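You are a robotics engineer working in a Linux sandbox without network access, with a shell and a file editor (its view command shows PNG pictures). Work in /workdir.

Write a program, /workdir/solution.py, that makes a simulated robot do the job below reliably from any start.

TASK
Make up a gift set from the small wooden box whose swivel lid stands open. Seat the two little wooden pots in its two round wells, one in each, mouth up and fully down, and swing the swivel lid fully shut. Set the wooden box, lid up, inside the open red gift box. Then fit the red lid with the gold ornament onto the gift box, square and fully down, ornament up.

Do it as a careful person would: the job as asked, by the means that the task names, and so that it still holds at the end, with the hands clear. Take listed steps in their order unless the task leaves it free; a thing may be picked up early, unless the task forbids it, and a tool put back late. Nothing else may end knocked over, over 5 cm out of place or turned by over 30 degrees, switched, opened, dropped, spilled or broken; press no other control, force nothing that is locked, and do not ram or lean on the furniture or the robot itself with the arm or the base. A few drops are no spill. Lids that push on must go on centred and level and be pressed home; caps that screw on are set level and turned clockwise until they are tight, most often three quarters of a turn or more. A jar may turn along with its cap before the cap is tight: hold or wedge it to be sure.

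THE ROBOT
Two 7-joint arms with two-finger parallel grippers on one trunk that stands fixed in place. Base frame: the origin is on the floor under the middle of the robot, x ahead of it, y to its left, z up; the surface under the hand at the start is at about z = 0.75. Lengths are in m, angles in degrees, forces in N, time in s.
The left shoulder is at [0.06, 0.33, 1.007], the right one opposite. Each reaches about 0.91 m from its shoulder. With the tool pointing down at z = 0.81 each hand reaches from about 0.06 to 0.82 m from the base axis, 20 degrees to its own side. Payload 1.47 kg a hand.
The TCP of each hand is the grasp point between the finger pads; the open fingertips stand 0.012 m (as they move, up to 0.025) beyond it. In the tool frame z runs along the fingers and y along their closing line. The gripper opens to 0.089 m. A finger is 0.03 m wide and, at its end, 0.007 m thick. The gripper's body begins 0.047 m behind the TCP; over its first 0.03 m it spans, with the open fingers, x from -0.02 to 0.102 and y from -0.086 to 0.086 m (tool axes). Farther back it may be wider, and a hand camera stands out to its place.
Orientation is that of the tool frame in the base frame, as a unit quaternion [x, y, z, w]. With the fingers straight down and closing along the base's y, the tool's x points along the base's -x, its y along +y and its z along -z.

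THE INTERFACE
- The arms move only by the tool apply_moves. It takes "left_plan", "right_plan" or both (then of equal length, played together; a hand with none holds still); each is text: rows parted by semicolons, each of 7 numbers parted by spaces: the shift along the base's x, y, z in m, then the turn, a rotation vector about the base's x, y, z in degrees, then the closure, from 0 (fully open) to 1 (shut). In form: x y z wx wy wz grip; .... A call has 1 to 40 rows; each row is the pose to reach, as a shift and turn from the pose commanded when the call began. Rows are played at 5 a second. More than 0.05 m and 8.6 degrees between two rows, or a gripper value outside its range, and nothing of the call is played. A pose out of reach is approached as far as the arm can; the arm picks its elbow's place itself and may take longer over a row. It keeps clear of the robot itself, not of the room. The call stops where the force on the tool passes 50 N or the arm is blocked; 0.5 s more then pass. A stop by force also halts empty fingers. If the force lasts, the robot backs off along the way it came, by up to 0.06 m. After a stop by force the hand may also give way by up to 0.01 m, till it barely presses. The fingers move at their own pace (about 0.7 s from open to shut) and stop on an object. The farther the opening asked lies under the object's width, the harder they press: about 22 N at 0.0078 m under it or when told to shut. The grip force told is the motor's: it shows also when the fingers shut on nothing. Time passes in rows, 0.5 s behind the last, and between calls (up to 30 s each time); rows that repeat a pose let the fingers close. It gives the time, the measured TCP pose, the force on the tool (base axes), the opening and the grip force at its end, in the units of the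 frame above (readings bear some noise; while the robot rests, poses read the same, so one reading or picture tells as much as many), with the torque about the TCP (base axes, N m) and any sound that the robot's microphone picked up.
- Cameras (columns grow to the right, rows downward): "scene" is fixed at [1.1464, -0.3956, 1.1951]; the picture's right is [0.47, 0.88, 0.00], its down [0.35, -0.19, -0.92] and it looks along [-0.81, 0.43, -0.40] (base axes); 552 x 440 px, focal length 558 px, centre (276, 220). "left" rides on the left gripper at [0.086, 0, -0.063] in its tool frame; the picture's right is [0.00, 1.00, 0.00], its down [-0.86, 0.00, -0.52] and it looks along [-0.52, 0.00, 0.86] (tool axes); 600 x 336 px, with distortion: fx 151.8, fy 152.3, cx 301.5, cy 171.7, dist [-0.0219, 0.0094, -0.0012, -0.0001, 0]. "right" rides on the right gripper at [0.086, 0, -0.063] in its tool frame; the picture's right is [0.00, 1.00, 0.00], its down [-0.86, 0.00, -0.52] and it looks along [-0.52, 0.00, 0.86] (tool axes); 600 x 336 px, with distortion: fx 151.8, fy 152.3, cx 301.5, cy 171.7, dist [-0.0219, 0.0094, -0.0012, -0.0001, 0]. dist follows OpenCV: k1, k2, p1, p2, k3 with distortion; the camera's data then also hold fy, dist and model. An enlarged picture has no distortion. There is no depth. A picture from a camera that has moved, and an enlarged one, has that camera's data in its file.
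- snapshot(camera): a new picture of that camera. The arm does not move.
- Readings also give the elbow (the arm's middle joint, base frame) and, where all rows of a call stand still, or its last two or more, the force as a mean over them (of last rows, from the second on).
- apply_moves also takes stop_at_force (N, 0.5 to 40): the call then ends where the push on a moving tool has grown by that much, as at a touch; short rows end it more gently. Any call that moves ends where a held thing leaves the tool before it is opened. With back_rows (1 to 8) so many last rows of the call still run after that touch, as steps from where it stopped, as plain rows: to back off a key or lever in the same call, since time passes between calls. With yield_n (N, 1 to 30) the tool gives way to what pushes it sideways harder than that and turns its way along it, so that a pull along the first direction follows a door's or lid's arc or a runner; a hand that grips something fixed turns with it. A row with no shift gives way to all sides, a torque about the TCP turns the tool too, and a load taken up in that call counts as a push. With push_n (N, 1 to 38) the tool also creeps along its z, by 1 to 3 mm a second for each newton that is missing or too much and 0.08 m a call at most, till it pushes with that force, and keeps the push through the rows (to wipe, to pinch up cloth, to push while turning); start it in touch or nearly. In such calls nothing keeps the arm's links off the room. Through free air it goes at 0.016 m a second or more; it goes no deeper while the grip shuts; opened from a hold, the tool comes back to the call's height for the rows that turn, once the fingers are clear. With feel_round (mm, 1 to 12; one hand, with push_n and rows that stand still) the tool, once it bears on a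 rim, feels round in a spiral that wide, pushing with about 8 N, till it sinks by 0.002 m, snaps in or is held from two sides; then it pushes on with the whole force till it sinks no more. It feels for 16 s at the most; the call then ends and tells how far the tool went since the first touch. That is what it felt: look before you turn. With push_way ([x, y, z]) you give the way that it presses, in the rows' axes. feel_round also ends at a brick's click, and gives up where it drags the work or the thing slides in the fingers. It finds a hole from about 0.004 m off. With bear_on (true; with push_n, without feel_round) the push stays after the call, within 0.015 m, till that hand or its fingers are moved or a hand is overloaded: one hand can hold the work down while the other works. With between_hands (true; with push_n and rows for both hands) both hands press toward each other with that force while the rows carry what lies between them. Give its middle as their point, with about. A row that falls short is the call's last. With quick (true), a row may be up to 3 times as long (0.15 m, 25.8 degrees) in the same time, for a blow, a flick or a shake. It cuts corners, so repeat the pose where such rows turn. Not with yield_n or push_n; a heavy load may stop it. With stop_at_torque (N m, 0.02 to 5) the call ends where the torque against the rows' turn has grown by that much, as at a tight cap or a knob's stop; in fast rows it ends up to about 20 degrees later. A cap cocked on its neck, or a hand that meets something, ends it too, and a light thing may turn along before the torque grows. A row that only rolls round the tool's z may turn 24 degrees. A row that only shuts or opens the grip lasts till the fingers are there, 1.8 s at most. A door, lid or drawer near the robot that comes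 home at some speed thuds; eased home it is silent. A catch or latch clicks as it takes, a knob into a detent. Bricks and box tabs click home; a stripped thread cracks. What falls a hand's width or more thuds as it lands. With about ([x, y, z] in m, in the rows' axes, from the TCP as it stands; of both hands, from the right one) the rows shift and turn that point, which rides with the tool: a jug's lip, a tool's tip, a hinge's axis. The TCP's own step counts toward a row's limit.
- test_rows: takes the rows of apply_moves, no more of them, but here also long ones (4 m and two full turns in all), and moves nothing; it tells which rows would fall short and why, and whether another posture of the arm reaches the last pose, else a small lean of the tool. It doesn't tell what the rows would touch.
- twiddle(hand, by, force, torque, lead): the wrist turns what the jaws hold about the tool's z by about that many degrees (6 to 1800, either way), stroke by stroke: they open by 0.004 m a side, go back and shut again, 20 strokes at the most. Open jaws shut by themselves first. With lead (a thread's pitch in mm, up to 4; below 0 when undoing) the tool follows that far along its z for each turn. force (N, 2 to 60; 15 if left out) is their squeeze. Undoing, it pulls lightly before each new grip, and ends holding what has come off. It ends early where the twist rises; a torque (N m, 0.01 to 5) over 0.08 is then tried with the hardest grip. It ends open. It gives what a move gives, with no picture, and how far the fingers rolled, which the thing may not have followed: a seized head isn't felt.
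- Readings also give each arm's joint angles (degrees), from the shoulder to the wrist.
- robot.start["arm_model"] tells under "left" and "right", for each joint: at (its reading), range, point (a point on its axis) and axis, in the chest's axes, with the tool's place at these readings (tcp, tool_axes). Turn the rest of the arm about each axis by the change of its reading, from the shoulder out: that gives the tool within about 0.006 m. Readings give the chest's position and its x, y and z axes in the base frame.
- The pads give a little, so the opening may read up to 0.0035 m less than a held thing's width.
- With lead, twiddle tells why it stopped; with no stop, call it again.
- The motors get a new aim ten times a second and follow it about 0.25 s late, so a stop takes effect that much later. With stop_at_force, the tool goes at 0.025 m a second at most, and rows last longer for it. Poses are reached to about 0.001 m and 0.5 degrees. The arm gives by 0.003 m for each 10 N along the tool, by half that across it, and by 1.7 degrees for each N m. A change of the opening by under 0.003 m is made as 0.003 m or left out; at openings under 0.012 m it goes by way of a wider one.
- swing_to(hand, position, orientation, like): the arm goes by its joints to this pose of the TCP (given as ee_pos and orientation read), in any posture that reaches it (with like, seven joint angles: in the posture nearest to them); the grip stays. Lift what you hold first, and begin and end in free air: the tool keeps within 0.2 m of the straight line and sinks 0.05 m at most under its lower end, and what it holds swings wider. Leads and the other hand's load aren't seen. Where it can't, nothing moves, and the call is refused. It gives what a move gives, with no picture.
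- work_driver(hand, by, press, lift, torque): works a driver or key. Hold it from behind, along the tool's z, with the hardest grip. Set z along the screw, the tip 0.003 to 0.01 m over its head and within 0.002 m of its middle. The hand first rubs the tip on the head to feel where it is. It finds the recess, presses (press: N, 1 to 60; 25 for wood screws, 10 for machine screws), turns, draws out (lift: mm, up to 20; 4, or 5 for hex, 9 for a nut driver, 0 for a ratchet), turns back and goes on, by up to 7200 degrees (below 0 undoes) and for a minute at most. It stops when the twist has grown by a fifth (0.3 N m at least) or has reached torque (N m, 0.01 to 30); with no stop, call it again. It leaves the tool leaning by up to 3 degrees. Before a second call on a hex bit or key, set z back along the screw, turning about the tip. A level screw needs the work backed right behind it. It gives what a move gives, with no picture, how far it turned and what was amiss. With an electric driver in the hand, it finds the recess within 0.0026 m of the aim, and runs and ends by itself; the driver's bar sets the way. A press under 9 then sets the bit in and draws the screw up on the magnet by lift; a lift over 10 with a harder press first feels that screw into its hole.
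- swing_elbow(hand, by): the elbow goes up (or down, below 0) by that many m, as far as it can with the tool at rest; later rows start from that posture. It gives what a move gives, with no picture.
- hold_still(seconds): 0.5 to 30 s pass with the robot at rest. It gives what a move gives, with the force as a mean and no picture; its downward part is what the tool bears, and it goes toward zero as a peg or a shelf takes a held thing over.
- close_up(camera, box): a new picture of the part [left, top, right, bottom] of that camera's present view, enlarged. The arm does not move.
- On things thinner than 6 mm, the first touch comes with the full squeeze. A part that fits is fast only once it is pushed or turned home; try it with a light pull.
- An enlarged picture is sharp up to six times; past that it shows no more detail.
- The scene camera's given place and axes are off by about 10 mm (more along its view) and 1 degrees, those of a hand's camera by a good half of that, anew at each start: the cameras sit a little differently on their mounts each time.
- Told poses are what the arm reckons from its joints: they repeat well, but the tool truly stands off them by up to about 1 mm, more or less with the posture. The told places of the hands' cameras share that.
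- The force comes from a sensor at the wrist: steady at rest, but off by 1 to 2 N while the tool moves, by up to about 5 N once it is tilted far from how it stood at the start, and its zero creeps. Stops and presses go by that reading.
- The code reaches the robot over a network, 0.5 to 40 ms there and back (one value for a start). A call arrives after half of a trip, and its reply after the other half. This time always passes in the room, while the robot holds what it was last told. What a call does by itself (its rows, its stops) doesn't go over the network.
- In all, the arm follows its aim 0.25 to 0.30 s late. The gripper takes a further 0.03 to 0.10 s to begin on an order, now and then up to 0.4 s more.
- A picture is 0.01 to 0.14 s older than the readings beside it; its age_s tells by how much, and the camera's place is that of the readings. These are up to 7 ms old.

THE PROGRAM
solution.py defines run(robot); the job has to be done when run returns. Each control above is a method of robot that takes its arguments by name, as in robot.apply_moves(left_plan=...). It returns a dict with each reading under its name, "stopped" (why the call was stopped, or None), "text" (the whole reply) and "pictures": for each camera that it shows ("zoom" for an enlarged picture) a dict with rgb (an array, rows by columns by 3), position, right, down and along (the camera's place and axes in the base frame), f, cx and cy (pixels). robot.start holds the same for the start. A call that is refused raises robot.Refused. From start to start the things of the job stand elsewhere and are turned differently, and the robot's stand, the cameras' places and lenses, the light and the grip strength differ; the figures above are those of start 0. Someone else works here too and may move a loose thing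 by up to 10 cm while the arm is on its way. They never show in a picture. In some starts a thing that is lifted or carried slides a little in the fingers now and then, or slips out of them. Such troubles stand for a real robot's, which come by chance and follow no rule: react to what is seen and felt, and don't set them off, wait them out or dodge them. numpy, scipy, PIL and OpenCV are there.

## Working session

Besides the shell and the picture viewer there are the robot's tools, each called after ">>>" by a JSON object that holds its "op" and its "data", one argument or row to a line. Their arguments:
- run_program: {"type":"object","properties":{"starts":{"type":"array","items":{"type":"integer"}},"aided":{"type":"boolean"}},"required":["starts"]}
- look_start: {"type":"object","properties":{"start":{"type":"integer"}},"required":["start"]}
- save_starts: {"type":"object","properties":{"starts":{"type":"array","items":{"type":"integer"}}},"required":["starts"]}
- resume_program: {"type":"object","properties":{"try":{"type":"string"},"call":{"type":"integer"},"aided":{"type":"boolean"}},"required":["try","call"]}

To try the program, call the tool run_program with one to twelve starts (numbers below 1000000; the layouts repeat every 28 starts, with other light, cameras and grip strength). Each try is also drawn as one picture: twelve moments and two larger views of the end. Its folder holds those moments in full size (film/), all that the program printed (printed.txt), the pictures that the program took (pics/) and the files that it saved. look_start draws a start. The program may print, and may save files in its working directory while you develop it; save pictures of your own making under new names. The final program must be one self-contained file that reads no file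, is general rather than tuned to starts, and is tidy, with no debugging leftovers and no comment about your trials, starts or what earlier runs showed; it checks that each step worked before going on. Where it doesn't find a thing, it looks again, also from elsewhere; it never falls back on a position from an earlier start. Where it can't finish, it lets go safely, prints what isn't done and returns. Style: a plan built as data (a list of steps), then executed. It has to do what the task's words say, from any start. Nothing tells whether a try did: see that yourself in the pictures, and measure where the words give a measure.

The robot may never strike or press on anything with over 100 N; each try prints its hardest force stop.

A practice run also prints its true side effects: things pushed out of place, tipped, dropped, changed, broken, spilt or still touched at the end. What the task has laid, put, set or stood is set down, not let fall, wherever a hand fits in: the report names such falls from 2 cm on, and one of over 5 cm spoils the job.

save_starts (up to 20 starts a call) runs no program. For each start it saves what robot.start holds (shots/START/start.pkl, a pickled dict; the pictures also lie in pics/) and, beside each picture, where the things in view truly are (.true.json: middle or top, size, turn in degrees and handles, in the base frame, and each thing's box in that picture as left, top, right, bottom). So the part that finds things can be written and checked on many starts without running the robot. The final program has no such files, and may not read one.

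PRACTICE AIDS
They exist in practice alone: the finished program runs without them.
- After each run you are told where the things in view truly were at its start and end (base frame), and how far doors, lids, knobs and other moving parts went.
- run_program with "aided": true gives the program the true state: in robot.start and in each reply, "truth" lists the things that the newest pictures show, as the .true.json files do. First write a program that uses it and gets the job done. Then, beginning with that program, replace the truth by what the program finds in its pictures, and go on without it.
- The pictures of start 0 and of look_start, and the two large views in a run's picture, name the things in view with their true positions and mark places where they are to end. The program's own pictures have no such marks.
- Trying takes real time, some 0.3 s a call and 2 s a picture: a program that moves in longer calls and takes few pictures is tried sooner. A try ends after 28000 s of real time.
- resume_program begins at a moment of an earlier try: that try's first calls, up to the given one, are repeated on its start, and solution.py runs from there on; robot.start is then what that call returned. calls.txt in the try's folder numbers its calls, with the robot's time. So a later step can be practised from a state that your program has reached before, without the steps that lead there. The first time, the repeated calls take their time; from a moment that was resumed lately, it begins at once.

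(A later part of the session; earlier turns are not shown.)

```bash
        bench.cover = bench.look(arm, Cover, bench.cover)

    way = approach(bench, arm, plan, look, KNOB_OPENING, COVER_CRUISE)
    descend(arm, way)
    arm.grip(NAMES[Cover], KNOB_WIDTH, Cover.blocks(bench.cover))
    final_yaw += wrap(way.yaw + bench.gift[3] - bench.cover[3] - final_yaw, 180)
    bench.cover = None
    for attempt in range(4):
        bench.travel(arm, above(bench.gift[:2] + 0.034 * heading(final_yaw), COVER_CRUISE + 0.01), final_yaw)
        view = arm.close_up(arm.held() + Gift.blocks(bench.gift), 0.01)
        cover = fit([view], Cover, pose_of(arm.held()[0]), range(6), 0.012)
        if cover.share < 0.6:
            raise Trouble("the red lid is not to be made out in the hand")
        arm.hold(NAMES[Cover], KNOB_WIDTH, Cover.blocks(cover.pose))
        bench.gift = bench.look(arm, Gift, bench.gift, view)
        home = cover_on_gift(bench, arm)
        if lower_cover(arm, home, hook=attempt > 0):
            break
        arm.rise(COVER_CRUISE)
    else:
        raise Trouble("the red lid does not go over the rim")
    arm.feel(arm.aim - UP * 0.008, step=0.001, force=8)
    arm.release(0.016)
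    arm.rise(COVER_CRUISE)
    view = arm.close_up([home], 0.015)
    cover = fit([view], Cover, pose_of(home), range(6), 0.010)
    bench.cover = cover.pose
    if cover.share < 0.6 or cover.pose[2] > pose_of(home)[2] + 0.0025 or np.hypot(*cover.pose[4:]) > 1.5:
        raise Trouble("the red lid is not fully down")


def lower_cover(arm, home, hook):
    """Lowers the lid over the rim, if asked by hooking one corner first; tells if it is down."""
    depth = COVER[2] - COVER_SHEET
    corner = home.axes @ (*np.sign(home.local(SHOULDER[arm.name])[:2]), 0)

    def pose(lift, shift=0.0, tilt=0.0):
        axes = turn(tilt * np.cross(UP, unit(corner))) @ home.axes
        mouth = home.centre + UP * (lift - COVER[2] / 2) + shift * corner
        return arm.pose_for(Block(mouth + axes[:, 2] * COVER[2] / 2, axes, home.half))

    if hook:
        arm.move(*pose(depth + 0.012, 0.003, 3))
        stations = [(depth + 0.0015, 0.003, 3), (depth + 0.0015, -0.003, 3),
                    (depth + 0.0015, -0.002, 3), (depth - 0.004, -0.002), (0.006, -0.002),
                    (-0.004, -0.002)]
    else:
        arm.move(*pose(depth + 0.012))
        stations = [(depth - 0.004,), (0.006,), (-0.004,)]
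    for station in stations:
        if arm.feel(*pose(*station), step=0.003 if station[0] == 0.006 else 0.0012, force=3):
            break
    return arm.position[2] < pose(0.004)[0][2]


# ------------------------------------------------------------------ the plan
# resurvey is the step that looks at the table again before the action is repeated.
Step = namedtuple("Step", "title hand action arguments resurvey", defaults=((), None))
ATTEMPTS = 5
PLAN = [
    Step("calibrate the right camera", "right", calibrate),
    Step("find the wooden box and the pots", "right", find_wooden_things),
    Step("seat a pot in the well by the pin", "right", seat_pot, (0,), find_wooden_things),
    Step("seat a pot in the other well", "right", seat_pot, (1,), find_wooden_things),
    Step("swing the swivel lid shut", "right", shut_case, (), find_wooden_things),
    Step("set the wooden box in the gift box", "right", pack_case, (), find_wooden_things),
    Step("calibrate the left camera", "left", calibrate),
    Step("find the red lid", "left", find_red_things),
    Step("fit the red lid on the gift box", "left", fit_cover, (), find_red_things),
]


def carry_out(bench, step):
    """Does a step, after any trouble with a fresh look at the table; tells if it worked."""
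    for attempt in range(ATTEMPTS):
        try:
            arm = bench.take_arm(step.hand)
            if arm.load:
                put_aside(bench, arm)
            if attempt and step.resurvey:
                step.resurvey(bench, arm)
            step.action(bench, arm, *step.arguments)
            return True
        except (Trouble, bench.robot.Refused) as trouble:
            print(f"{step.title}: {trouble}")
    return False


def withdraw(bench):
    for arm in (bench.left, bench.right):
        try:
            if arm.load:
                put_aside(bench, arm)
            arm.park()
        except (Trouble, bench.robot.Refused) as trouble:
            print(f"withdraw the {arm.name} hand: {trouble}")


def run(robot):
    bench = Bench(robot)
    remaining = list(PLAN)
    while remaining and carry_out(bench, remaining[0]):
        remaining.pop(0)
    withdraw(bench)
    print("Not done: " + "; ".join(step.title for step in remaining) if remaining
          else "The gift set is made up.")
E
cat > dev/p9_debug.py <<'E'


# ---- practice wrapper
import pickle, traceback, time as _time
_run = run
class _Spy:
    def __init__(s, r):
        s._r=r; s.start=r.start; s.Refused=r.Refused; s.log=[]; s.f=open('trace.txt','w'); s.n=0; s.tr={}
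    def __getattr__(s, name):
        def call(**kw):
            st=[f.name for f in traceback.extract_stack()[:-1]]; st=[n for n in st[st.index('run')+2:] if n not in('carry_out','<lambda>','play','follow')]
            rep=getattr(s._r,name)(**kw); s.n+=1
            h=kw.get('hand') or kw.get('camera') or ('left' if 'left_plan' in kw else 'right')
            if rep.get('pictures'):
                a=getattr(_B[0],h); b=_B[0]
                s.log.append(dict(n=s.n,st=st,hand=h,pic=list(rep['pictures'].values())[0],truth=rep.get('truth'),pos=a.position,axes=a.axes,width=a.width,mount=a.mount,cal=a.calibrated,held=[tuple(x) for x in a.held()],gift=b.gift,cover=b.cover,case=b.case,pots=list(b.pots),front=b.front,back=b.back))
                print(s.n,name,'>'.join(st),file=s.f)
                for t in rep.get('truth') or []:
                    if t['name'] in('wooden pot','swivel lid','filled wooden box','red gift box lid','red gift box') and 'centre' in t and t['centre'][0]<0.8:
                        k=(t['name'],tuple(t['centre']),t.get('yaw'),t.get('tilt'),t.get('now'))
                        if k not in s.tr: s.tr[k]=1; print('      T',*k,'rel',np.round((t['centre']-a.position)@a.axes*1e3,1) if a.load else '',file=s.f)
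            else:
                snd=[l[:90] for l in rep['text'].split('\n') if not l.startswith(('left_','right_','chest','clock','left joints','right joints'))]
                print(s.n,rep['clock'],'>'.join(st),rep[h+'_ee_pos'],'yaw %.1f'%yaw_of(Rotation.from_quat(rep[h+'_orientation']).as_matrix()),'w',rep[h+'_width'],'j3/7',rep[h+'_joint angles'][2],rep[h+'_joint angles'][6],*snd,file=s.f)
            s.f.flush(); return rep
        return call
_B=[]
def run(robot):
    global fit
    spy=_Spy(robot); init=Bench.__init__; f0=fit
    def i2(self,r): _B.append(self); init(self,r)
    Bench.__init__=i2
    def f2(views,shape,pose,*a,**k):
        o=f0(views,shape,pose,*a,**k)
        if not any(f.name.startswith('search') for f in traceback.extract_stack()):
            print('      fit',shape.__name__,np.round(o.pose[:3],4),np.round(o.pose[3:],1),'%.2f'%o.share,o.count,'d',np.round((o.pose-pose)[:3]*1e3,1),np.round(o.mount,4) if k.get('calibrate') else '',file=spy.f)
        return o
    fit=f2
    try: _run(spy)
    finally:
        spy.f.close(); pickle.dump(spy.log,open('log.pkl','wb')); print('cpu %.0f'%_time.process_time())
E
cat > dev/build.sh <<'E'
#!/bin/bash
cd /workdir; cat dev/p[1-8]_*.py > dev/gift.py; cp dev/gift.py solution.py; [ "$1" = debug ] && cat dev/p9_debug.py >> solution.py; python3 -c "exec(open('solution.py').read())"; wc -l solution.py
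E
chmod +x dev/build.sh; dev/build.sh debug; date
```

```text
1430 solution.py
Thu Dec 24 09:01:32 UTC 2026
```

>>> {"op": "run_program", "data": {
  "starts": [0,1],
  "aided": true
}}

```text
start 0: the program ran to its end; ended at 125 s after 104 calls; force stops 0; side effects: none; picture: runs/011_start0/film.png
truly, at the start (base frame, m): wooden pot middle [0.471, -0.08, 0.758], turned 67.0 degrees; pin end well top [0.557, -0.254, 0.752], turned 66.0 degrees; wooden pot middle [0.593, -0.143, 0.758], turned 8.0 degrees; free end well top [0.575, -0.212, 0.752], turned 66.0 degrees; swivel lid middle [0.523, -0.306, 0.78], turned to 120.0 degrees (shut 0.0, open 135.0); filled wooden box middle [0.566, -0.233, 0.763], turned 66.0 degrees; red gift box top [0.62, -0.02, 0.753], turned 90.0 degrees; red gift box lid middle [0.651, 0.239, 0.777], turned 45.0 degrees; red gift box middle [0.62, -0.02, 0.77], turned 90.0 degrees; wrapped parcel middle [0.813, 0.092, 0.801], turned 89.0 degrees; wrapped parcel middle [0.81, -0.015, 0.801], turned 91.0 degrees; wrapped parcel middle [0.811, 0.09, 0.767], turned 89.0 degrees; wrapped parcel middle [0.806, -0.131, 0.834], turned 92.0 degrees; wrapped parcel middle [0.81, -0.017, 0.767], turned 90.0 degrees; wrapped parcel middle [0.806, -0.13, 0.801], turned 92.0 degrees
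truly, at the end (base frame, m): wooden pot middle [0.471, -0.08, 0.758], turned 67.0 degrees; pin end well top [0.557, -0.254, 0.752], turned 66.0 degrees; wooden pot middle [0.593, -0.143, 0.758], turned 8.0 degrees; free end well top [0.575, -0.212, 0.752], turned 66.0 degrees; swivel lid middle [0.523, -0.306, 0.78], turned to 120.0 degrees (shut 0.0, open 135.0); filled wooden box middle [0.566, -0.233, 0.763], turned 66.0 degrees; red gift box top [0.62, -0.02, 0.753], turned 90.0 degrees; red gift box lid middle [0.651, 0.239, 0.777], turned 45.0 degrees; cut sheet of wrapping foil middle [0.53, -0.8, 0.75], its own corners [[0.624, -0.875, 0.751], [0.616, -0.715, 0.751], [0.436, -0.725, 0.75], [0.445, -0.884, 0.75]], 100% lying open
truly, parts that move: swivel lid turns from 0 (shut) to 135 (open) degrees: 120 at the start, 120 to 120 on the way, 120 at the end; swivel lid turns from 0 (shut) to 135 (open) degrees: 120 at the start, 120 to 120 on the way, 120 at the end; swivel lid turns from 0 (shut) to 135 (open) degrees: 0 at the start, 0 to 0 on the way, 0 at the end
calibrate the right camera: the views of the gift box do not agree
calibrate the right camera: the views of the gift box do not agree
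calibrate the right camera: the views of the gift box do not agree
calibrate the right camera: the views of the gift box do not agree
calibrate the right camera: the views of the gift box do not agree
Not done: calibrate the right camera; find the wooden box and the pots; seat a pot in the well by the pin; seat a pot in the other well; swing the swivel lid shut; set the wooden box in the gift box; calibrate the left camera; find the red lid; fit the red lid on the gift box
cpu 19

start 1: the program ran to its end; ended at 399 s after 171 calls; force stops 0; side effects: ready pot on the floor; ready pot on the floor; picture: runs/011_start1/film.png
truly, at the start (base frame, m): wooden pot middle [0.512, -0.313, 0.758], turned -160.0 degrees; pin end well top [0.49, -0.234, 0.752], turned 149.0 degrees; wooden pot middle [0.592, -0.335, 0.758], turned -48.0 degrees; free end well top [0.451, -0.21, 0.752], turned 149.0 degrees; swivel lid middle [0.537, -0.274, 0.78], turned to 120.0 degrees (shut 0.0, open 135.0); filled wooden box middle [0.47, -0.222, 0.763], turned 149.0 degrees; red gift box top [0.62, 0.03, 0.753], turned 90.0 degrees; red gift box lid middle [0.547, 0.37, 0.777], turned -122.0 degrees; red gift box middle [0.62, 0.03, 0.77], turned 90.0 degrees; cut sheet of wrapping foil middle [0.53, -0.75, 0.75], its own corners [[0.624, -0.825, 0.751], [0.616, -0.665, 0.751], [0.436, -0.675, 0.75], [0.445, -0.834, 0.75]], 100% lying open; wrapped parcel middle [0.816, -0.287, 0.868], turned 93.0 degrees; wrapped parcel middle [0.815, -0.288, 0.834], turned 93.0 degrees
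truly, at the end (base frame, m): wooden pot middle [-0.728, 2.207, 0.017], turned 125.0 degrees; pin end well top [0.34, -0.121, 0.002], turned 5.0 degrees; wooden pot middle [2.46, 0.531, 0.017], turned -8.0 degrees; free end well top [0.385, -0.117, 0.002], turned 5.0 degrees; swivel lid middle [0.272, -0.13, 0.03], turned to 136.5 degrees (shut 0.0, open 135.0); filled wooden box middle [0.362, -0.119, 0.013], turned 5.0 degrees; red gift box top [0.62, 0.03, 0.753], turned 90.0 degrees; red gift box lid middle [0.547, 0.37, 0.777], turned -122.0 degrees; cut sheet of wrapping foil middle [0.53, -0.75, 0.75], its own corners [[0.624, -0.825, 0.751], [0.616, -0.665, 0.751], [0.436, -0.675, 0.75], [0.445, -0.834, 0.75]], 100% lying open
truly, parts that move: swivel lid turns from 0 (shut) to 135 (open) degrees: 120 at the start, 120 to 136.5 on the way, 136.5 at the end; swivel lid turns from 0 (shut) to 135 (open) degrees: 120 at the start, 120 to 120 on the way, 120 at the end; swivel lid turns from 0 (shut) to 135 (open) degrees: 0 at the start, 0 to 0 on the way, 0 at the end; swivel lid turns from 0 (shut) to 135 (open) degrees: 120 at the start, 120 to 120 on the way, 120 at the end; swivel lid turns from 0 (shut) to 135 (open) degrees: 120 at the start, 120 to 120 on the way, 120 at the end; swivel lid turns from 0 (shut) to 135 (open) degrees: 136.5 at the start, 136.5 to 136.5 on the way, 136.5 at the end; swivel lid turns from 0 (shut) to 135 (open) degrees: 0 at the start, 0 to 0 on the way, 0 at the end; swivel lid turns from 0 (shut) to 135 (open) degrees: -0 at the start, -0 to -0 on the way, -0 at the end
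seat a pot in the well by the pin: the fingers did not close on the pot
seat a pot in the well by the pin: the pot slipped out of the fingers
swing the swivel lid shut: the wooden box is not where it was
swing the swivel lid shut: the wooden box is not where it was
swing the swivel lid shut: the gift box, the wooden box or a pot is nowhere to be seen
swing the swivel lid shut: the gift box, the wooden box or a pot is nowhere to be seen
swing the swivel lid shut: the gift box, the wooden box or a pot is nowhere to be seen
Not done: swing the swivel lid shut; set the wooden box in the gift box; calibrate the left camera; find the red lid; fit the red lid on the gift box
cpu 175
```

```bash
cd /workdir; ls; ls dev; wc -l dev/p*.py; cat dev/build.sh; cat dev/p1_head.py dev/p2_vision.py
```

```text
dev
pics
runs
shots
solution.py
start0
build.sh
gift.py
m.png
mont.py
mounts.pkl
p1_head.py
p2_vision.py
p3_search.py
p4_arm.py
p5_bench.py
p6_task.py
p9_debug.py
summ.py
t1.py
t2.py
t3.py
t4.py
t5.py
xlib.py
  153 dev/p1_head.py
  256 dev/p2_vision.py
  168 dev/p3_search.py
  167 dev/p4_arm.py
  235 dev/p5_bench.py
  410 dev/p6_task.py
   41 dev/p9_debug.py
 1430 total
#!/bin/bash
cd /workdir; cat dev/p[1-8]_*.py > dev/gift.py; cp dev/gift.py solution.py; [ "$1" = debug ] && cat dev/p9_debug.py >> solution.py; python3 -c "exec(open('solution.py').read())"; wc -l solution.py
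"""Makes up a gift set: two pots into the wooden box, its swivel lid shut, the
wooden box into the red gift box, and the red lid on top.

The hand cameras are calibrated on the gift box, and each thing is located by
fitting its outline to the edges in a picture just before it is handled.
Lengths are in m, angles in degrees, forces in N.
"""
from collections import namedtuple
from functools import lru_cache
from itertools import product

import cv2
import numpy as np
from scipy.spatial.transform import Rotation

# ---------------------------------------------------------------- the things
TABLE = 0.75
STOCK_HEIGHT = 0.17                             # parcels and bins at the back of the table
POT_RADIUS, POT_HEIGHT, POT_BULGE, POT_MOUTH = 0.0166, 0.017, 0.0077, 0.0097
CASE = np.array([0.099, 0.048, 0.026])          # the wooden box without its lid
SWIVEL = np.array([0.099, 0.048, 0.0067])       # its swivel lid
PIN = np.array([-0.0450, -0.0193])              # the lid's pin, from the box's middle
WELLS, WELL_RADIUS, WELL_FLOOR = (-0.0228, 0.0228), 0.019, 0.0025
GIFT = np.array([0.165, 0.157, 0.040])          # the red gift box
GIFT_WALL, GIFT_FLOOR = 0.003, 0.004
COVER = np.array([0.173, 0.165, 0.0383])        # the red lid
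COVER_SHEET, KNOB_WIDTH, KNOB_HEIGHT = 0.004, 0.024, 0.016

# ----------------------------------------------------------------- the robot
OPENING = 0.0888
SHOULDER = {"left": np.array([0.06, 0.33, 1.007]), "right": np.array([0.06, -0.33, 1.007])}
SIDE = {"left": 1, "right": -1}
ARM_LENGTH, WRIST_BACK, WRIST_UP = 0.645, 0.076, 0.247
UP = np.array([0.0, 0.0, 1.0])


class Trouble(Exception):
    """A step did not go as it should have."""


# ------------------------------------------------------------------ geometry
def wrap(angle, period=360.0):
    return (angle + period / 2) % period - period / 2


def heading(angle):
    return np.array([np.cos(np.radians(angle)), np.sin(np.radians(angle))])


def about_z(angle):
    c, s = heading(angle)
    return np.array([[c, -s, 0.0], [s, c, 0.0], [0.0, 0.0, 1.0]])


def turn(vector):
    return cv2.Rodrigues(np.radians(np.asarray(vector, float)))[0]


def turn_vector(matrix):
    return Rotation.from_matrix(matrix).as_rotvec(degrees=True)


def yaw_of(axes):
    """The turn about the vertical of a thing or of a downward tool."""
    return np.degrees(np.arctan2(-axes[0, 1], axes[1, 1]))


def downward(yaw):
    """Tool axes with the fingers straight down; at yaw 0 they close along y."""
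    return about_z(yaw) @ np.diag([-1.0, 1.0, -1.0])


def unit(vectors):
    return vectors / np.maximum(np.linalg.norm(vectors, axis=-1, keepdims=True), 1e-12)


def distance(a, b):
    return float(np.hypot(a[0] - b[0], a[1] - b[1]))


def circle(count):
    angles = np.arange(count) * 2 * np.pi / count
    return np.stack([np.cos(angles), np.sin(angles), 0 * angles], 1)


def fingertip(width):
    """How far the fingertips stand beyond the TCP: they swing on links."""
    return np.sqrt(0.055 ** 2 - (0.0355 - (OPENING - width) / 2) ** 2) - 0.030


class Block(namedtuple("Block", "centre axes half")):
    """A cuboid."""

    def local(self, points):
        return (points - self.centre) @ self.axes

    def world(self, points):
        return self.centre + np.asarray(points) @ self.axes.T

    def grown(self, by):
        return self._replace(half=self.half + by)

    def gap(self, points):
        """Signed distance of points from the surface."""
        excess = np.abs(self.local(points)) - self.half
        return np.linalg.norm(np.maximum(excess, 0), axis=-1) + np.minimum(excess.max(-1), 0)

    def hides(self, eye, points):
        start = self.local(eye)
        way = self.local(points) - start + 1e-12
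        a, b = (-self.half - start) / way, (self.half - start) / way
        enter, leave = np.minimum(a, b).max(-1), np.maximum(a, b).min(-1)
        return (enter < leave) & (enter < 1) & (leave > 0)

    def skin(self, pitch):
        """Points spread over the surface."""
        ticks = [np.linspace(-1, 1, int(2 * h / pitch) + 2) for h in self.half]
        grid = np.stack(np.meshgrid(*ticks), -1).reshape(-1, 3)
        return self.world(grid[np.abs(grid).max(1) == 1] * self.half)


def hand_blocks(position, axes, width):
    """The gripper as cuboids: pads, fingers and links, then its body and camera."""
    tip, half = fingertip(width), width / 2
    finger = [((-0.015, half, tip - 0.042), (0.015, half + 0.007, tip)),
              ((-0.011, half, tip - 0.065), (0.011, half + 0.017, tip - 0.013)),
              ((-0.018, half, -0.070), (0.018, half + 0.045, tip - 0.055))]
    spans = [np.array(span) * (1, side, 1) for span in finger for side in (1, -1)]
    spans += [np.array([(-0.040, -0.062, -0.160), (0.040, 0.062, -0.052)]),
              np.array([(-0.062, -0.025, -0.150), (-0.040, 0.025, -0.080)]),
              np.array([(0.070, -0.025, -0.100), (0.112, 0.025, -0.047)])]
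    return [Block(position + axes @ s.mean(0), axes, np.abs(s[1] - s[0]) / 2) for s in spans]


@lru_cache(maxsize=None)
def hand_skin(width):
    """Points on the gripper, in its tool frame."""
    blocks = hand_blocks(np.zeros(3), np.eye(3), width)
    return np.vstack([block.skin(0.008 if i < 4 else 0.03) for i, block in enumerate(blocks)])


def hand_points(position, yaw, width):
    return position + hand_skin(width) @ downward(yaw).T


def skin(blocks, pitch=0.012):
    return np.vstack([block.skin(pitch) for block in blocks])


def clearance(points, blocks):
    return min(block.gap(points).min() for block in blocks)


# ------------------------------------------------------------------ pictures
class View:
    """A picture from a hand camera, with the correction of that camera's mount."""

    def __init__(self, picture, mount, screens=()):
        self.picture, self.mount, self.screens = picture, mount, list(screens)
        self.rgb = cv2.GaussianBlur(np.asarray(picture["rgb"], np.float32), (0, 0), 0.8)
        self.eye, self.axes = self.pose(mount)

    def pose(self, mount):
        axes = np.stack([self.picture[k] for k in ("right", "down", "along")], 1)
        return self.picture["position"] + axes @ mount[:3], axes @ turn(mount[3:])

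    def project(self, points, mount=None):
        eye, axes = (self.eye, self.axes) if mount is None else self.pose(mount)
        lens, seen = self.picture, (points - eye) @ axes
        depth = np.maximum(seen[..., 2], 1e-3)
        x, y = seen[..., 0] / depth, seen[..., 1] / depth
        if "dist" in lens:
            k1, k2, p1, p2, k3 = lens["dist"]
            r = np.minimum(x * x + y * y, 9.0)
            gain = 1 + r * (k1 + r * (k2 + r * k3))
            x, y = (x * gain + 2 * p1 * x * y + p2 * (r + 2 * x * x),
                    y * gain + p1 * (r + 2 * y * y) + 2 * p2 * x * y)
        return np.stack([lens["cx"] + lens["f"] * x,
                         lens["cy"] + lens.get("fy", lens["f"]) * y], -1) - 0.5

    def scale(self, points):
        """Pixels to a metre at these points."""
        return self.picture["f"] / np.maximum((points - self.eye) @ self.axes[:, 2], 0.02)

    def shows(self, points, screens=()):
        pixels = self.project(points)
        shown = np.all((pixels > 2) & (pixels < np.array(self.rgb.shape[1::-1]) - 3), -1)
        for block in [*self.screens, *screens]:
            shown &= ~block.hides(self.eye, points)
        return shown

    def sample(self, pixels):
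        where = np.clip(pixels, -1, 2000).astype(np.float32).reshape(len(pixels), -1, 2)
        colours = cv2.remap(self.rgb, where, None, cv2.INTER_LINEAR,
                            borderMode=cv2.BORDER_REPLICATE)
        return colours.reshape(*pixels.shape[:-1], 3)

    def colours(self, points, screens=()):
        """The colours at those of the points that are in sight."""
        return self.sample(self.project(points))[self.shows(points, screens)]


def is_red(rgb):
    return (rgb[..., 0] > 2.2 * rgb[..., 1] + 12) & (rgb[..., 2] > 0.7 * rgb[..., 1] - 4)


def is_blue(rgb):
    return rgb[..., 2] > 1.7 * rgb[..., 0] + 25


# Colour mixes in which a thing is brighter than what lies round it.
WOOD_TONES = np.array([[0.5, 0.5, 0.0], [0.0, 1.5, -1.5]])
RED_TONES = np.array([[1.0, -1.0, 0.0]])


# -------------------------------------------------------------------- shapes
# Points on a thing's edges, each edge's direction, the way from its bright side
# to its dark one, and how much it counts (0 where it cannot be seen).
Outline = namedtuple("Outline", "points along outward weight")


def joined(*outlines):
    return Outline(*(np.concatenate(part) for part in zip(*outlines)))


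def _cube_edges():
    rows = []
    for axis, count in ((0, 36), (1, 24), (2, 4)):
        along, one, other = np.roll(np.eye(3), -axis, 0)
        for a, b, t in product((1, -1), (1, -1), np.linspace(-1, 1, count + 2)[1:-1]):
            rows.append((a * one + b * other + t * along, along, a * one, b * other))
    return np.array(rows).transpose(1, 0, 2)


CUBE_EDGES = _cube_edges()


def block_outline(block, eye, screen=None):
    """The silhouette of a cuboid; its lower edges lie in shade and count little."""
    spots, along, one, other = CUBE_EDGES
    sight = block.local(eye) - spots * block.half
    shown = ((sight * one).sum(1) > 0) != ((sight * other).sum(1) > 0)
    points = block.world(spots * block.half)
    if screen is not None:
        shown &= ~screen.hides(eye, eye + 2 * (points - eye))
    return Outline(points, along @ block.axes.T, (one + other) @ block.axes.T,
                   shown * np.where(spots[:, 2] == 1, 1.0, 0.03))


def hole_outline(centre, radius, count):
    ring = circle(count)
    return Outline(centre + radius * ring, np.cross(UP, ring), -ring, np.ones(count))


def top_edges(size):
    """Points and outward normals round the top of a cuboid of that size."""
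    spots, _, one, other = CUBE_EDGES
    on_top = spots[:, 2] == 1
    return (spots * size / 2)[on_top, :2], (one + other)[on_top, :2]


class Pot:
    """A pot; its pose is the x, y and z of its middle."""
    tones, steps = WOOD_TONES, np.array([1e-3] * 3)

    @staticmethod
    def blocks(pose):
        half = np.array([0.94 * POT_RADIUS, 0.42 * POT_RADIUS, POT_HEIGHT / 2])
        return [Block(pose, about_z(angle), half) for angle in (0, 45, 90, 135)]

    @staticmethod
    def outline(pose, eye):
        sight = unit(pose - eye)
        across = unit(np.cross(sight, [1.0, 0.0, 0.01]))
        frame = np.stack([across, np.cross(sight, across), sight])
        ring = circle(48) @ frame
        normal = unit(ring - sight * 0.9 * POT_RADIUS / np.linalg.norm(pose - eye))
        bulge = np.array([POT_BULGE, POT_BULGE, POT_HEIGHT / 2])
        points = (POT_RADIUS - POT_BULGE) * unit(normal * (1, 1, 0)) + bulge * unit(normal * bulge)
        return Outline(pose + points, np.cross(sight, ring), ring, np.ones(48))


class Mouth(Pot):
    """The mouth of an upright pot."""

    @staticmethod
    def outline(pose, eye):
        return hole_outline(pose + UP * (POT_HEIGHT / 2 - 0.0005), POT_MOUTH, 32)


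class Case:
    """The wooden box; its pose is x, y and z of its foot, its yaw and the lid's angle."""
    tones, steps = WOOD_TONES, np.array([1e-3] * 3 + [1.0] * 2)

    @staticmethod
    def pin(pose):
        return pose[:2] + about_z(pose[3])[:2, :2] @ PIN

    @staticmethod
    def well(pose, index):
        return np.array([*(pose[:2] + WELLS[index] * heading(pose[3])), pose[2] + CASE[2]])

    @staticmethod
    def blocks(pose):
        lid_axes = about_z(pose[3] + pose[4])
        lid_centre = [*(Case.pin(pose) - lid_axes[:2, :2] @ PIN), pose[2] + CASE[2] + SWIVEL[2] / 2]
        return [Block(pose[:3] + UP * CASE[2] / 2, about_z(pose[3]), CASE / 2),
                Block(np.array(lid_centre), lid_axes, SWIVEL / 2)]

    @staticmethod
    def outline(pose, eye):
        body, lid = Case.blocks(pose)
        wells = joined(*(hole_outline(Case.well(pose, i), WELL_RADIUS, 40) for i in (0, 1)))
        wells = wells._replace(weight=1.0 - lid.grown(0.001).hides(eye, wells.points))
        return joined(block_outline(body, eye, lid.grown(-0.0002)),
                      block_outline(lid, eye, body.grown(-0.0002)), wells)


class Gift:
    """The gift box; its pose is x, y and z of its top, its yaw and its tilts about x and y."""
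    size, tones, steps = GIFT, RED_TONES, np.array([1e-3] * 3 + [0.5] * 3)
    red_on_top = False

    @classmethod
    def blocks(cls, pose):
        axes = turn([pose[4], pose[5], 0]) @ about_z(pose[3])
        return [Block(pose[:3] - axes[:, 2] * cls.size[2] / 2, axes, cls.size / 2)]

    @classmethod
    def outline(cls, pose, eye):
        return block_outline(cls.blocks(pose)[0], eye)


class Cover(Gift):
    """The red lid."""
    size, red_on_top = COVER, True


class ShutCase(Gift):
    """The wooden box with its lid shut, as one cuboid."""
    size, tones = CASE + UP * SWIVEL[2], WOOD_TONES


# ------------------------------------------------------------------- fitting
# share: of the edge points in sight, those that the picture bears out; count: their number.
Fit = namedtuple("Fit", "pose share count mount")
Match = namedtuple("Match", "index pixels normals weight sought")


def match_edges(view, shape, pose, reach, screens):
    """Seeks each edge point of the shape across its edge, up to reach away."""
    edge = shape.outline(pose, view.eye)
    index = np.flatnonzero((edge.weight > 0) & view.shows(edge.points, screens))
    if not len(index):
        return Match(index, np.zeros((0, 2)), np.zeros((0, 2)), np.zeros(0), 0)
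    points = edge.points[index]
    pixels = view.project(points)
    along = unit(view.project(points + 1e-4 * edge.along[index]) - pixels)
    normals = along[:, ::-1] * (1, -1)
    outward = view.project(points + 1e-4 * edge.outward[index]) - pixels
    normals *= np.sign((normals * outward).sum(1, keepdims=True))
    span = np.maximum(reach * view.scale(points), 2.5)[:, None]
    offsets = np.arange(-np.ceil(span.max()) - 2, np.ceil(span.max()) + 3)
    line = pixels[:, None] + offsets[:, None] * normals[:, None]
    tone = sum(view.sample(line + k * along[:, None]) for k in (-1.5, 0, 1.5)) / 3 @ shape.tones.T
    fall, offsets = (tone[:, :-2] - tone[:, 2:]).max(2) / 2, offsets[2:-2]
    before, here, after = fall[:, :-2], fall[:, 1:-1], fall[:, 2:]
    peak = (here >= before) & (here > after) & (here > 2.0) & (np.abs(offsets) <= span)
    merit = peak * np.sqrt(np.abs(here)) * np.exp(-0.7 * (offsets / span) ** 2)
    best = np.arange(len(index)), merit.argmax(1)
    bend = np.minimum(before[best] - 2 * here[best] + after[best], -1e-6)
    shift = offsets[best[1]] + 0.5 * (before[best] - after[best]) / bend
    found = peak[best]
    return Match(index[found], (pixels + shift[:, None] * normals)[found], normals[found],
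                 (edge.weight[index] * np.minimum(here[best] / 10, 1))[found], len(index))


def fit(views, shape, pose, free, reach=0.004, screens=(), calibrate=False):
    """Fits the free parts of a pose, and on demand the camera's mount, to the pictures."""
    size = len(pose)
    state = np.concatenate([pose, views[0].mount])
    free = [*free, *(range(size, size + 6) if calibrate else ())]
    steps = np.diag([*shape.steps, *[1e-3] * 3, *[0.2] * 3])[free]

    def misses(state):
        return np.concatenate([
            ((view.project(shape.outline(state[:size], view.eye).points[m.index], state[size:])
              - m.pixels) * m.normals).sum(1) for view, m in zip(views, matches)])

    for span in np.geomspace(reach, 0.0012, 3 + int(reach / 0.003)):
        for view in views:
            view.eye, view.axes = view.pose(state[size:])
        matches = [match_edges(view, shape, state[:size], span, screens) for view in views]
        weight = np.concatenate([m.weight for m in matches])
        if len(weight) < 8:
            return Fit(np.array(pose), 0.0, 0, views[0].mount)
        scale = np.mean([view.scale(state[:3]) for view in views])
        miss = misses(state)
        slope = np.stack([(misses(state + 0.1 * step) - miss) / 0.1 for step in steps], 1)
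        change = np.zeros(len(free))
        for spread in np.geomspace(0.6, 0.2, 6) * max(span * scale, 3.0):
            trust = weight / (1 + ((miss + slope @ change) / spread) ** 2) ** 2
            change = -np.linalg.solve((slope.T * trust) @ slope + 0.01 * np.eye(len(free)),
                                      (slope.T * trust) @ miss)
        state = state + change @ steps
    count = int((np.abs(misses(state)) < max(0.9, 0.0006 * scale)).sum())
    return Fit(state[:size], count / sum(m.sought for m in matches), count, state[size:])
```

```bash
cd /workdir; cat dev/p3_search.py dev/p4_arm.py
```

```text
# ----------------------------------------------------------------- searching
WORK_AREA = np.array([[0.28, -0.70], [0.86, 0.62]])


def around(place, radius):
    return np.array([place[:2] - radius, place[:2] + radius])


def plan_view(view, area, height, pitch):
    """A grid on a level plane, the colours seen there and which of them are in sight."""
    x, y = np.meshgrid(*(np.arange(lo, hi, pitch) for lo, hi in area.T), indexing="ij")
    grid = np.stack([x, y, np.full_like(x, height)], -1)
    return grid, view.sample(view.project(grid)), view.shows(grid)


def sweep(view, area, height, tones, edges, yaws, count, pitch=0.002):
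    """The places and yaws at which a flat outline best lies on the picture's edges."""
    grid, rgb, shown = plan_view(view, area, height, pitch)
    tone = cv2.GaussianBlur(rgb @ tones.sum(0).astype(np.float32), (0, 0), 0.7)
    fall = -np.array(np.gradient(tone))
    fall *= shown / (np.hypot(*fall) + 8)
    half = int(np.linalg.norm(edges[0], axis=1).max() / pitch) + 2
    best, best_yaw = np.full(tone.shape, -1.0), np.zeros(tone.shape)
    for yaw in yaws:
        points, normals = (part @ about_z(yaw)[:2, :2].T for part in edges)
        kernel = np.zeros((2 * half + 1, 2 * half + 1, 2), np.float32)
        np.add.at(kernel, tuple(np.round(points / pitch).astype(int).T + half), normals)
        score = sum(cv2.filter2D(fall[i], -1, kernel[..., i], borderType=cv2.BORDER_CONSTANT)
                    for i in (0, 1)) / len(points)
        best_yaw[score > best] = yaw
        best = np.maximum(best, score)
    peaks = []
    while len(peaks) < count and best.max() > 0.1:
        cell = np.unravel_index(best.argmax(), best.shape)
        peaks.append((grid[cell], best_yaw[cell]))
        best[np.linalg.norm(grid - grid[cell], axis=-1) < 5 * pitch] = -1
    return peaks


def glance(view, shape, pose):
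    """A quick measure of how well an outline lies on the picture's edges."""
    edge = shape.outline(pose, view.eye)
    inner, outer = (view.sample(view.project(edge.points + by * edge.outward * (1, 1, 0)))
                    for by in (-0.003, 0.003))
    fall = (inner - outer) @ shape.tones.sum(0)
    return float((edge.weight * fall / (np.abs(fall) + 20)).sum())


def merit(found):
    return found.count * found.share ** 2


def red_share(view, points, screens=()):
    colours = view.colours(points, screens)
    return is_red(colours).mean() if len(colours) > 3 else np.nan


def looks_wooden(view, points, screens=()):
    colours = view.colours(points, screens)
    if len(colours) < 4:
        return False
    red, green, blue = np.median(colours, 0)
    return green > 60 and 0.85 * green < red < 1.45 * green and blue < 1.02 * green


def fit_red(view, shape, guess, reach, screens=()):
    """The gift box or the red lid near a guess, or None."""
    found = fit([view], shape, guess, [0, 1, 3], reach, screens)
    block = shape.blocks(found.pose)[0]
    if shape.red_on_top:
        right_kind = red_share(view, block.world((circle(24) * 0.7 + UP) * block.half), screens) > 0.9
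    else:
        face = np.array(list(product(np.linspace(-0.9, 0.9, 9), np.linspace(-0.9, 0.9, 9), [1])))
        right_kind = red_share(view, block.world(face * block.half), screens) < 0.78
    return found if right_kind and found.share > 0.6 and found.count >= 26 else None


def search_red(view, shape, area, screens=()):
    peaks = sweep(view, area, TABLE + shape.size[2], RED_TONES, top_edges(shape.size),
                  range(0, 180, 3), 8, pitch=0.004)
    fits = [fit_red(view, shape, np.array([*place, yaw + quarter, 0, 0]), 0.010, screens)
            for place, yaw in peaks for quarter in (0, 90)]
    return max(filter(None, fits), key=merit, default=None)


def fit_case(view, guess, reach, screens=()):
    """The wooden box near a guess, or None."""
    found = fit([view], Case, guess, [0, 1, 3, 4], reach, screens)
    lid = Case.blocks(found.pose)[1]
    wooden = looks_wooden(view, lid.world((circle(16) * 0.7 + UP) * lid.half), screens)
    good = found.share > 0.6 and found.count >= 60 and -5 < found.pose[4] < 140
    return found if good and (wooden or found.count > 130) else None


def search_case(view, area, screens=(), foot=TABLE):
    ring = circle(40)[:, :2]
    points, normals = top_edges(CASE)
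    body = (np.vstack([points, *(ring * WELL_RADIUS + (x, 0) for x in WELLS)]),
            np.vstack([normals, -ring, -ring]))
    yaws, angles, guesses = range(0, 180, 5), range(0, 136, 3), []
    for place, yaw in sweep(view, area, foot + CASE[2], WOOD_TONES, body, yaws, 3):
        guesses.append([np.array([*place[:2], foot, yaw + half, angle])
                        for half, angle in product((0, 180), angles)])
    for place, yaw in sweep(view, area, foot + CASE[2] + SWIVEL[2], WOOD_TONES,
                            top_edges(SWIVEL), yaws, 3):
        guesses.append([])
        for half, angle in product((0, 180), angles):
            arms = (about_z(yaw + half) - about_z(yaw + half - angle))[:2, :2] @ PIN
            guesses[-1].append(np.array([*(place[:2] + arms), foot, yaw + half - angle, angle]))
    fits = [fit_case(view, max(group, key=lambda pose: glance(view, Case, pose)), 0.006, screens)
            for group in guesses]
    return max(filter(None, fits), key=merit, default=None)


def fit_pot(view, guess, reach, screens=()):
    """A pot near a guess, or None."""
    found = fit([view], Pot, guess, [0, 1], reach, screens)
    rim = found.pose + circle(16) * 0.75 * POT_RADIUS + UP * 0.45 * POT_HEIGHT
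    good = found.share > 0.7 and found.count >= 14
    return found if good and looks_wooden(view, rim, screens) else None


def search_pots(view, area, screens=(), foot=TABLE):
    ring = circle(48)[:, :2]
    middle = foot + POT_HEIGHT / 2
    peaks = (sweep(view, area, middle, WOOD_TONES, (ring * POT_RADIUS, ring), [0], 10)
             + sweep(view, area, foot + POT_HEIGHT, WOOD_TONES, (ring * POT_MOUTH, -ring), [0], 6))
    fits = [fit_pot(view, np.array([*place[:2], middle]), 0.005, screens) for place, _ in peaks]
    pots = []
    for found in sorted(filter(None, fits), key=merit, reverse=True):
        if all(distance(found.pose, other.pose) > 1.5 * POT_RADIUS for other in pots):
            pots.append(found)
    return pots


def mouth_up(view, pot, reach, screens=()):
    """Where a pot near this pose shows its mouth, or None."""
    found = fit([view], Mouth, pot, [0, 1], reach, screens)
    top = found.pose + UP * POT_HEIGHT / 2
    inside, rim = (view.colours(top + circle(24) * POT_MOUTH * k, screens) for k in (0.75, 1.2))
    good = (found.share > 0.7 and min(len(inside), len(rim)) > 4
            and np.median(inside.sum(1)) < 0.9 * np.median(rim.sum(1)))
    return found.pose if good else None


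def is_seated(view, case, index):
    """Whether a pot stands mouth up on the floor of this well."""
    seat = Case.well(case, index) + UP * (WELL_FLOOR + POT_HEIGHT / 2 - CASE[2])
    for nudge in [np.zeros(3), *0.002 * circle(4)]:
        pot = mouth_up(view, seat + nudge, 0.003)
        if pot is not None and distance(pot, seat) < WELL_RADIUS - POT_RADIUS + 0.0015:
            return True
    return False


def table_limits(views):
    """The x of the table's pale front edge and of the foot of the stacked parcels."""
    area, pitch = np.array([[0.28, -0.45], [0.95, 0.25]]), 0.002
    plans = [plan_view(view, area, TABLE, pitch) for view in views]
    rgb, shown = (np.concatenate([plan[i] for plan in plans], 1) for i in (1, 2))
    x = plans[0][0][:, 0, 0]
    tone = rgb @ WOOD_TONES.sum(0)
    rise = np.clip(tone[3:] - tone[:-3], 0, 80) * shown[3:] * shown[:-3]
    blue = (is_blue(rgb) & shown).sum(1) > 0.04 / pitch
    front = x[1 + rise[x[3:] < 0.6].sum(1).argmax()]
    return front, x[blue & (x > front + 0.2)].min(initial=WORK_AREA[1, 0]) - 0.004


# ------------------------------------------------------------------ the arms
# What a hand holds: its name, its width between the pads, its cuboids in the tool frame.
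Load = namedtuple("Load", "name width blocks")


class Arm:
    """One arm with its gripper and camera."""

    def __init__(self, robot, name):
        self.robot, self.name, self.side = robot, name, SIDE[name]
        self.mount, self.calibrated = np.zeros(6), False
        self.opening, self.load, self.parked = OPENING, None, False
        self.read(robot.start)
        self.aim, self.aim_axes = self.position, self.axes

    def read(self, reply):
        self.position = np.array(reply[self.name + "_ee_pos"])
        self.axes = Rotation.from_quat(reply[self.name + "_orientation"]).as_matrix()
        self.width = reply[self.name + "_width"]
        self.joints = reply[self.name + "_joint angles"]

    @property
    def yaw(self):
        return yaw_of(self.aim_axes)

    def bearing(self, place):
        way = place[:2] - SHOULDER[self.name][:2]
        return np.degrees(np.arctan2(way[1], way[0]))

    def wrist(self, place, yaw):
        """The last joint's angle from 0 to 360, with the elbow up and the fingers down."""
        return (self.side * (yaw - self.bearing(place))) % 360

    def spare_reach(self, place):
        rise = place[2] + WRIST_UP - SHOULDER[self.name][2]
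        return (np.sqrt(ARM_LENGTH ** 2 - rise ** 2) + WRIST_BACK
                - distance(place, SHOULDER[self.name]))

    def reaches(self, place, yaw):
        return self.spare_reach(place) > 0 and 20 <= self.wrist(place, yaw) <= 340

    def play(self, poses, **options):
        """Plays tool poses as rows; tells whether they all ran without a stop."""
        self.parked = False
        for first in range(0, len(poses), 20):
            part = poses[first:first + 20]
            rows = [[*(position - self.aim), *turn_vector(axes @ self.aim_axes.T),
                     1 - self.opening / OPENING] for position, axes in part]
            plan = "; ".join(" ".join(f"{value:.5f}" for value in row) for row in rows)
            reply = self.robot.apply_moves(**{self.name + "_plan": plan}, **options)
            self.read(reply)
            # The arm scatters round its commanded pose, which is tracked by averaging.
            miss, twist = self.position - part[-1][0], turn_vector(self.axes @ part[-1][1].T)
            short = np.linalg.norm(miss) > 0.004 or np.linalg.norm(twist) > 2
            gain = 1.0 if short or reply["stopped"] else 0.3
            self.aim, self.aim_axes = part[-1][0] + gain * miss, turn(gain * twist) @ part[-1][1]
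            self.check_load(settle=bool(reply["stopped"]))
            if reply["stopped"]:
                return False
            if short:
                raise Trouble(f"the {self.name} hand fell short of its aim")
        return True

    def check_load(self, settle):
        if self.load and settle:
            self.read(self.robot.hold_still(seconds=0.5))
        if self.load and self.width < self.load.width - 0.005:
            name, self.load = self.load.name, None
            raise Trouble(f"the {name} slipped out of the fingers")

    def line(self, position, axes, step):
        shift = position - self.aim
        twist = np.zeros(3) if axes is None else turn_vector(axes @ self.aim_axes.T)
        count = int(max(np.linalg.norm(shift) / step, np.linalg.norm(twist) / 6)) + 1
        return [(self.aim + t * shift, turn(t * twist) @ self.aim_axes)
                for t in np.arange(1, count + 1) / count]

    def follow(self, poses):
        if not self.play(poses):
            raise Trouble(f"the {self.name} hand was stopped on its way")

    def move(self, position, axes=None, step=0.02):
        self.follow(self.line(position, axes, step))

    def feel(self, position, axes=None, step=0.004, force=4):
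        """Moves gently towards a pose; tells whether a touch ended the move."""
        return not self.play(self.line(position, axes, step), stop_at_force=force)

    def at_height(self, height):
        return np.array([*self.aim[:2], height])

    def rise(self, height):
        if self.aim[2] < height - 0.003:
            self.move(self.at_height(height), step=0.012 if self.load else 0.02)

    def set_opening(self, opening):
        self.opening = opening
        self.play([(self.aim, self.aim_axes)] * 2)

    def grip(self, name, width, blocks):
        self.set_opening(width - 0.010)
        if abs(self.width - width) > 0.003:
            self.set_opening(min(max(self.width, width) + 0.010, OPENING))
            raise Trouble(f"the fingers did not close on the {name}")
        self.hold(name, width, blocks)

    def hold(self, name, width, blocks):
        """Notes how a thing sits in the hand."""
        self.load = Load(name, width, [
            Block((b.centre - self.position) @ self.axes, self.axes.T @ b.axes, b.half)
            for b in blocks])

    def held(self):
        return [Block(self.position + self.axes @ b.centre, self.axes @ b.axes, b.half)
                for b in (self.load.blocks if self.load else [])]

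    def pose_for(self, block):
        """The tool pose that brings the first cuboid of the load onto this one."""
        axes = block.axes @ self.load.blocks[0].axes.T
        return block.centre - axes @ self.load.blocks[0].centre, axes

    def release(self, by=0.010):
        width, self.load = self.load.width, None
        self.set_opening(width + by)

    def swing(self, place, wrist):
        """Goes by the joints to a high place, or as near as it reaches, with the elbow up."""
        place, bearing = np.array(place), self.bearing(place)
        place[:2] += heading(bearing) * min(self.spare_reach(place) - 0.03, 0)
        axes = downward(bearing + self.side * wrist)
        self.parked = False
        self.read(self.robot.swing_to(
            hand=self.name, position=place.tolist(),
            orientation=Rotation.from_matrix(axes).as_quat().tolist(),
            like=[float(-self.side * bearing), 15, 0, 100, 0, 60, float(wrist - 180)]))
        self.aim, self.aim_axes = self.position, self.axes

    def park(self):
        if not self.parked:
            self.rise(HIGH)
            self.swing((0.33, 0.52 * self.side, 1.02), 60)
            self.parked = True

    def view(self, picture):
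        fingers = hand_blocks(self.position, self.axes, self.width)[:6]
        margin = 0.0015 if self.calibrated else 0.006
        return View(picture, self.mount, [block.grown(margin) for block in fingers])

    def snapshot(self):
        return self.view(self.robot.snapshot(camera=self.name)["pictures"][self.name])

    def close_up(self, blocks, margin):
        """An enlarged picture that takes in these cuboids."""
        lens = dict(self.robot.start["pictures"][self.name])
        began = Rotation.from_quat(self.robot.start[self.name + "_orientation"]).as_matrix()
        lens["position"] = lens["position"] - self.robot.start[self.name + "_ee_pos"]
        for key in ("position", "right", "down", "along"):
            lens[key] = self.axes @ began.T @ lens[key]
        pixels = View(lens, self.mount).project(
            skin([block.grown(margin) for block in blocks], 1.0) - self.position)
        size = np.array(lens["rgb"].shape[1::-1])
        low = np.clip(pixels.min(0), 0, size - 60)
        high = np.clip(pixels.max(0), low + 60, size)
        reply = self.robot.close_up(camera=self.name, box=[int(v) for v in (*low, *high)])
        return self.view(reply["pictures"]["zoom"])
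```

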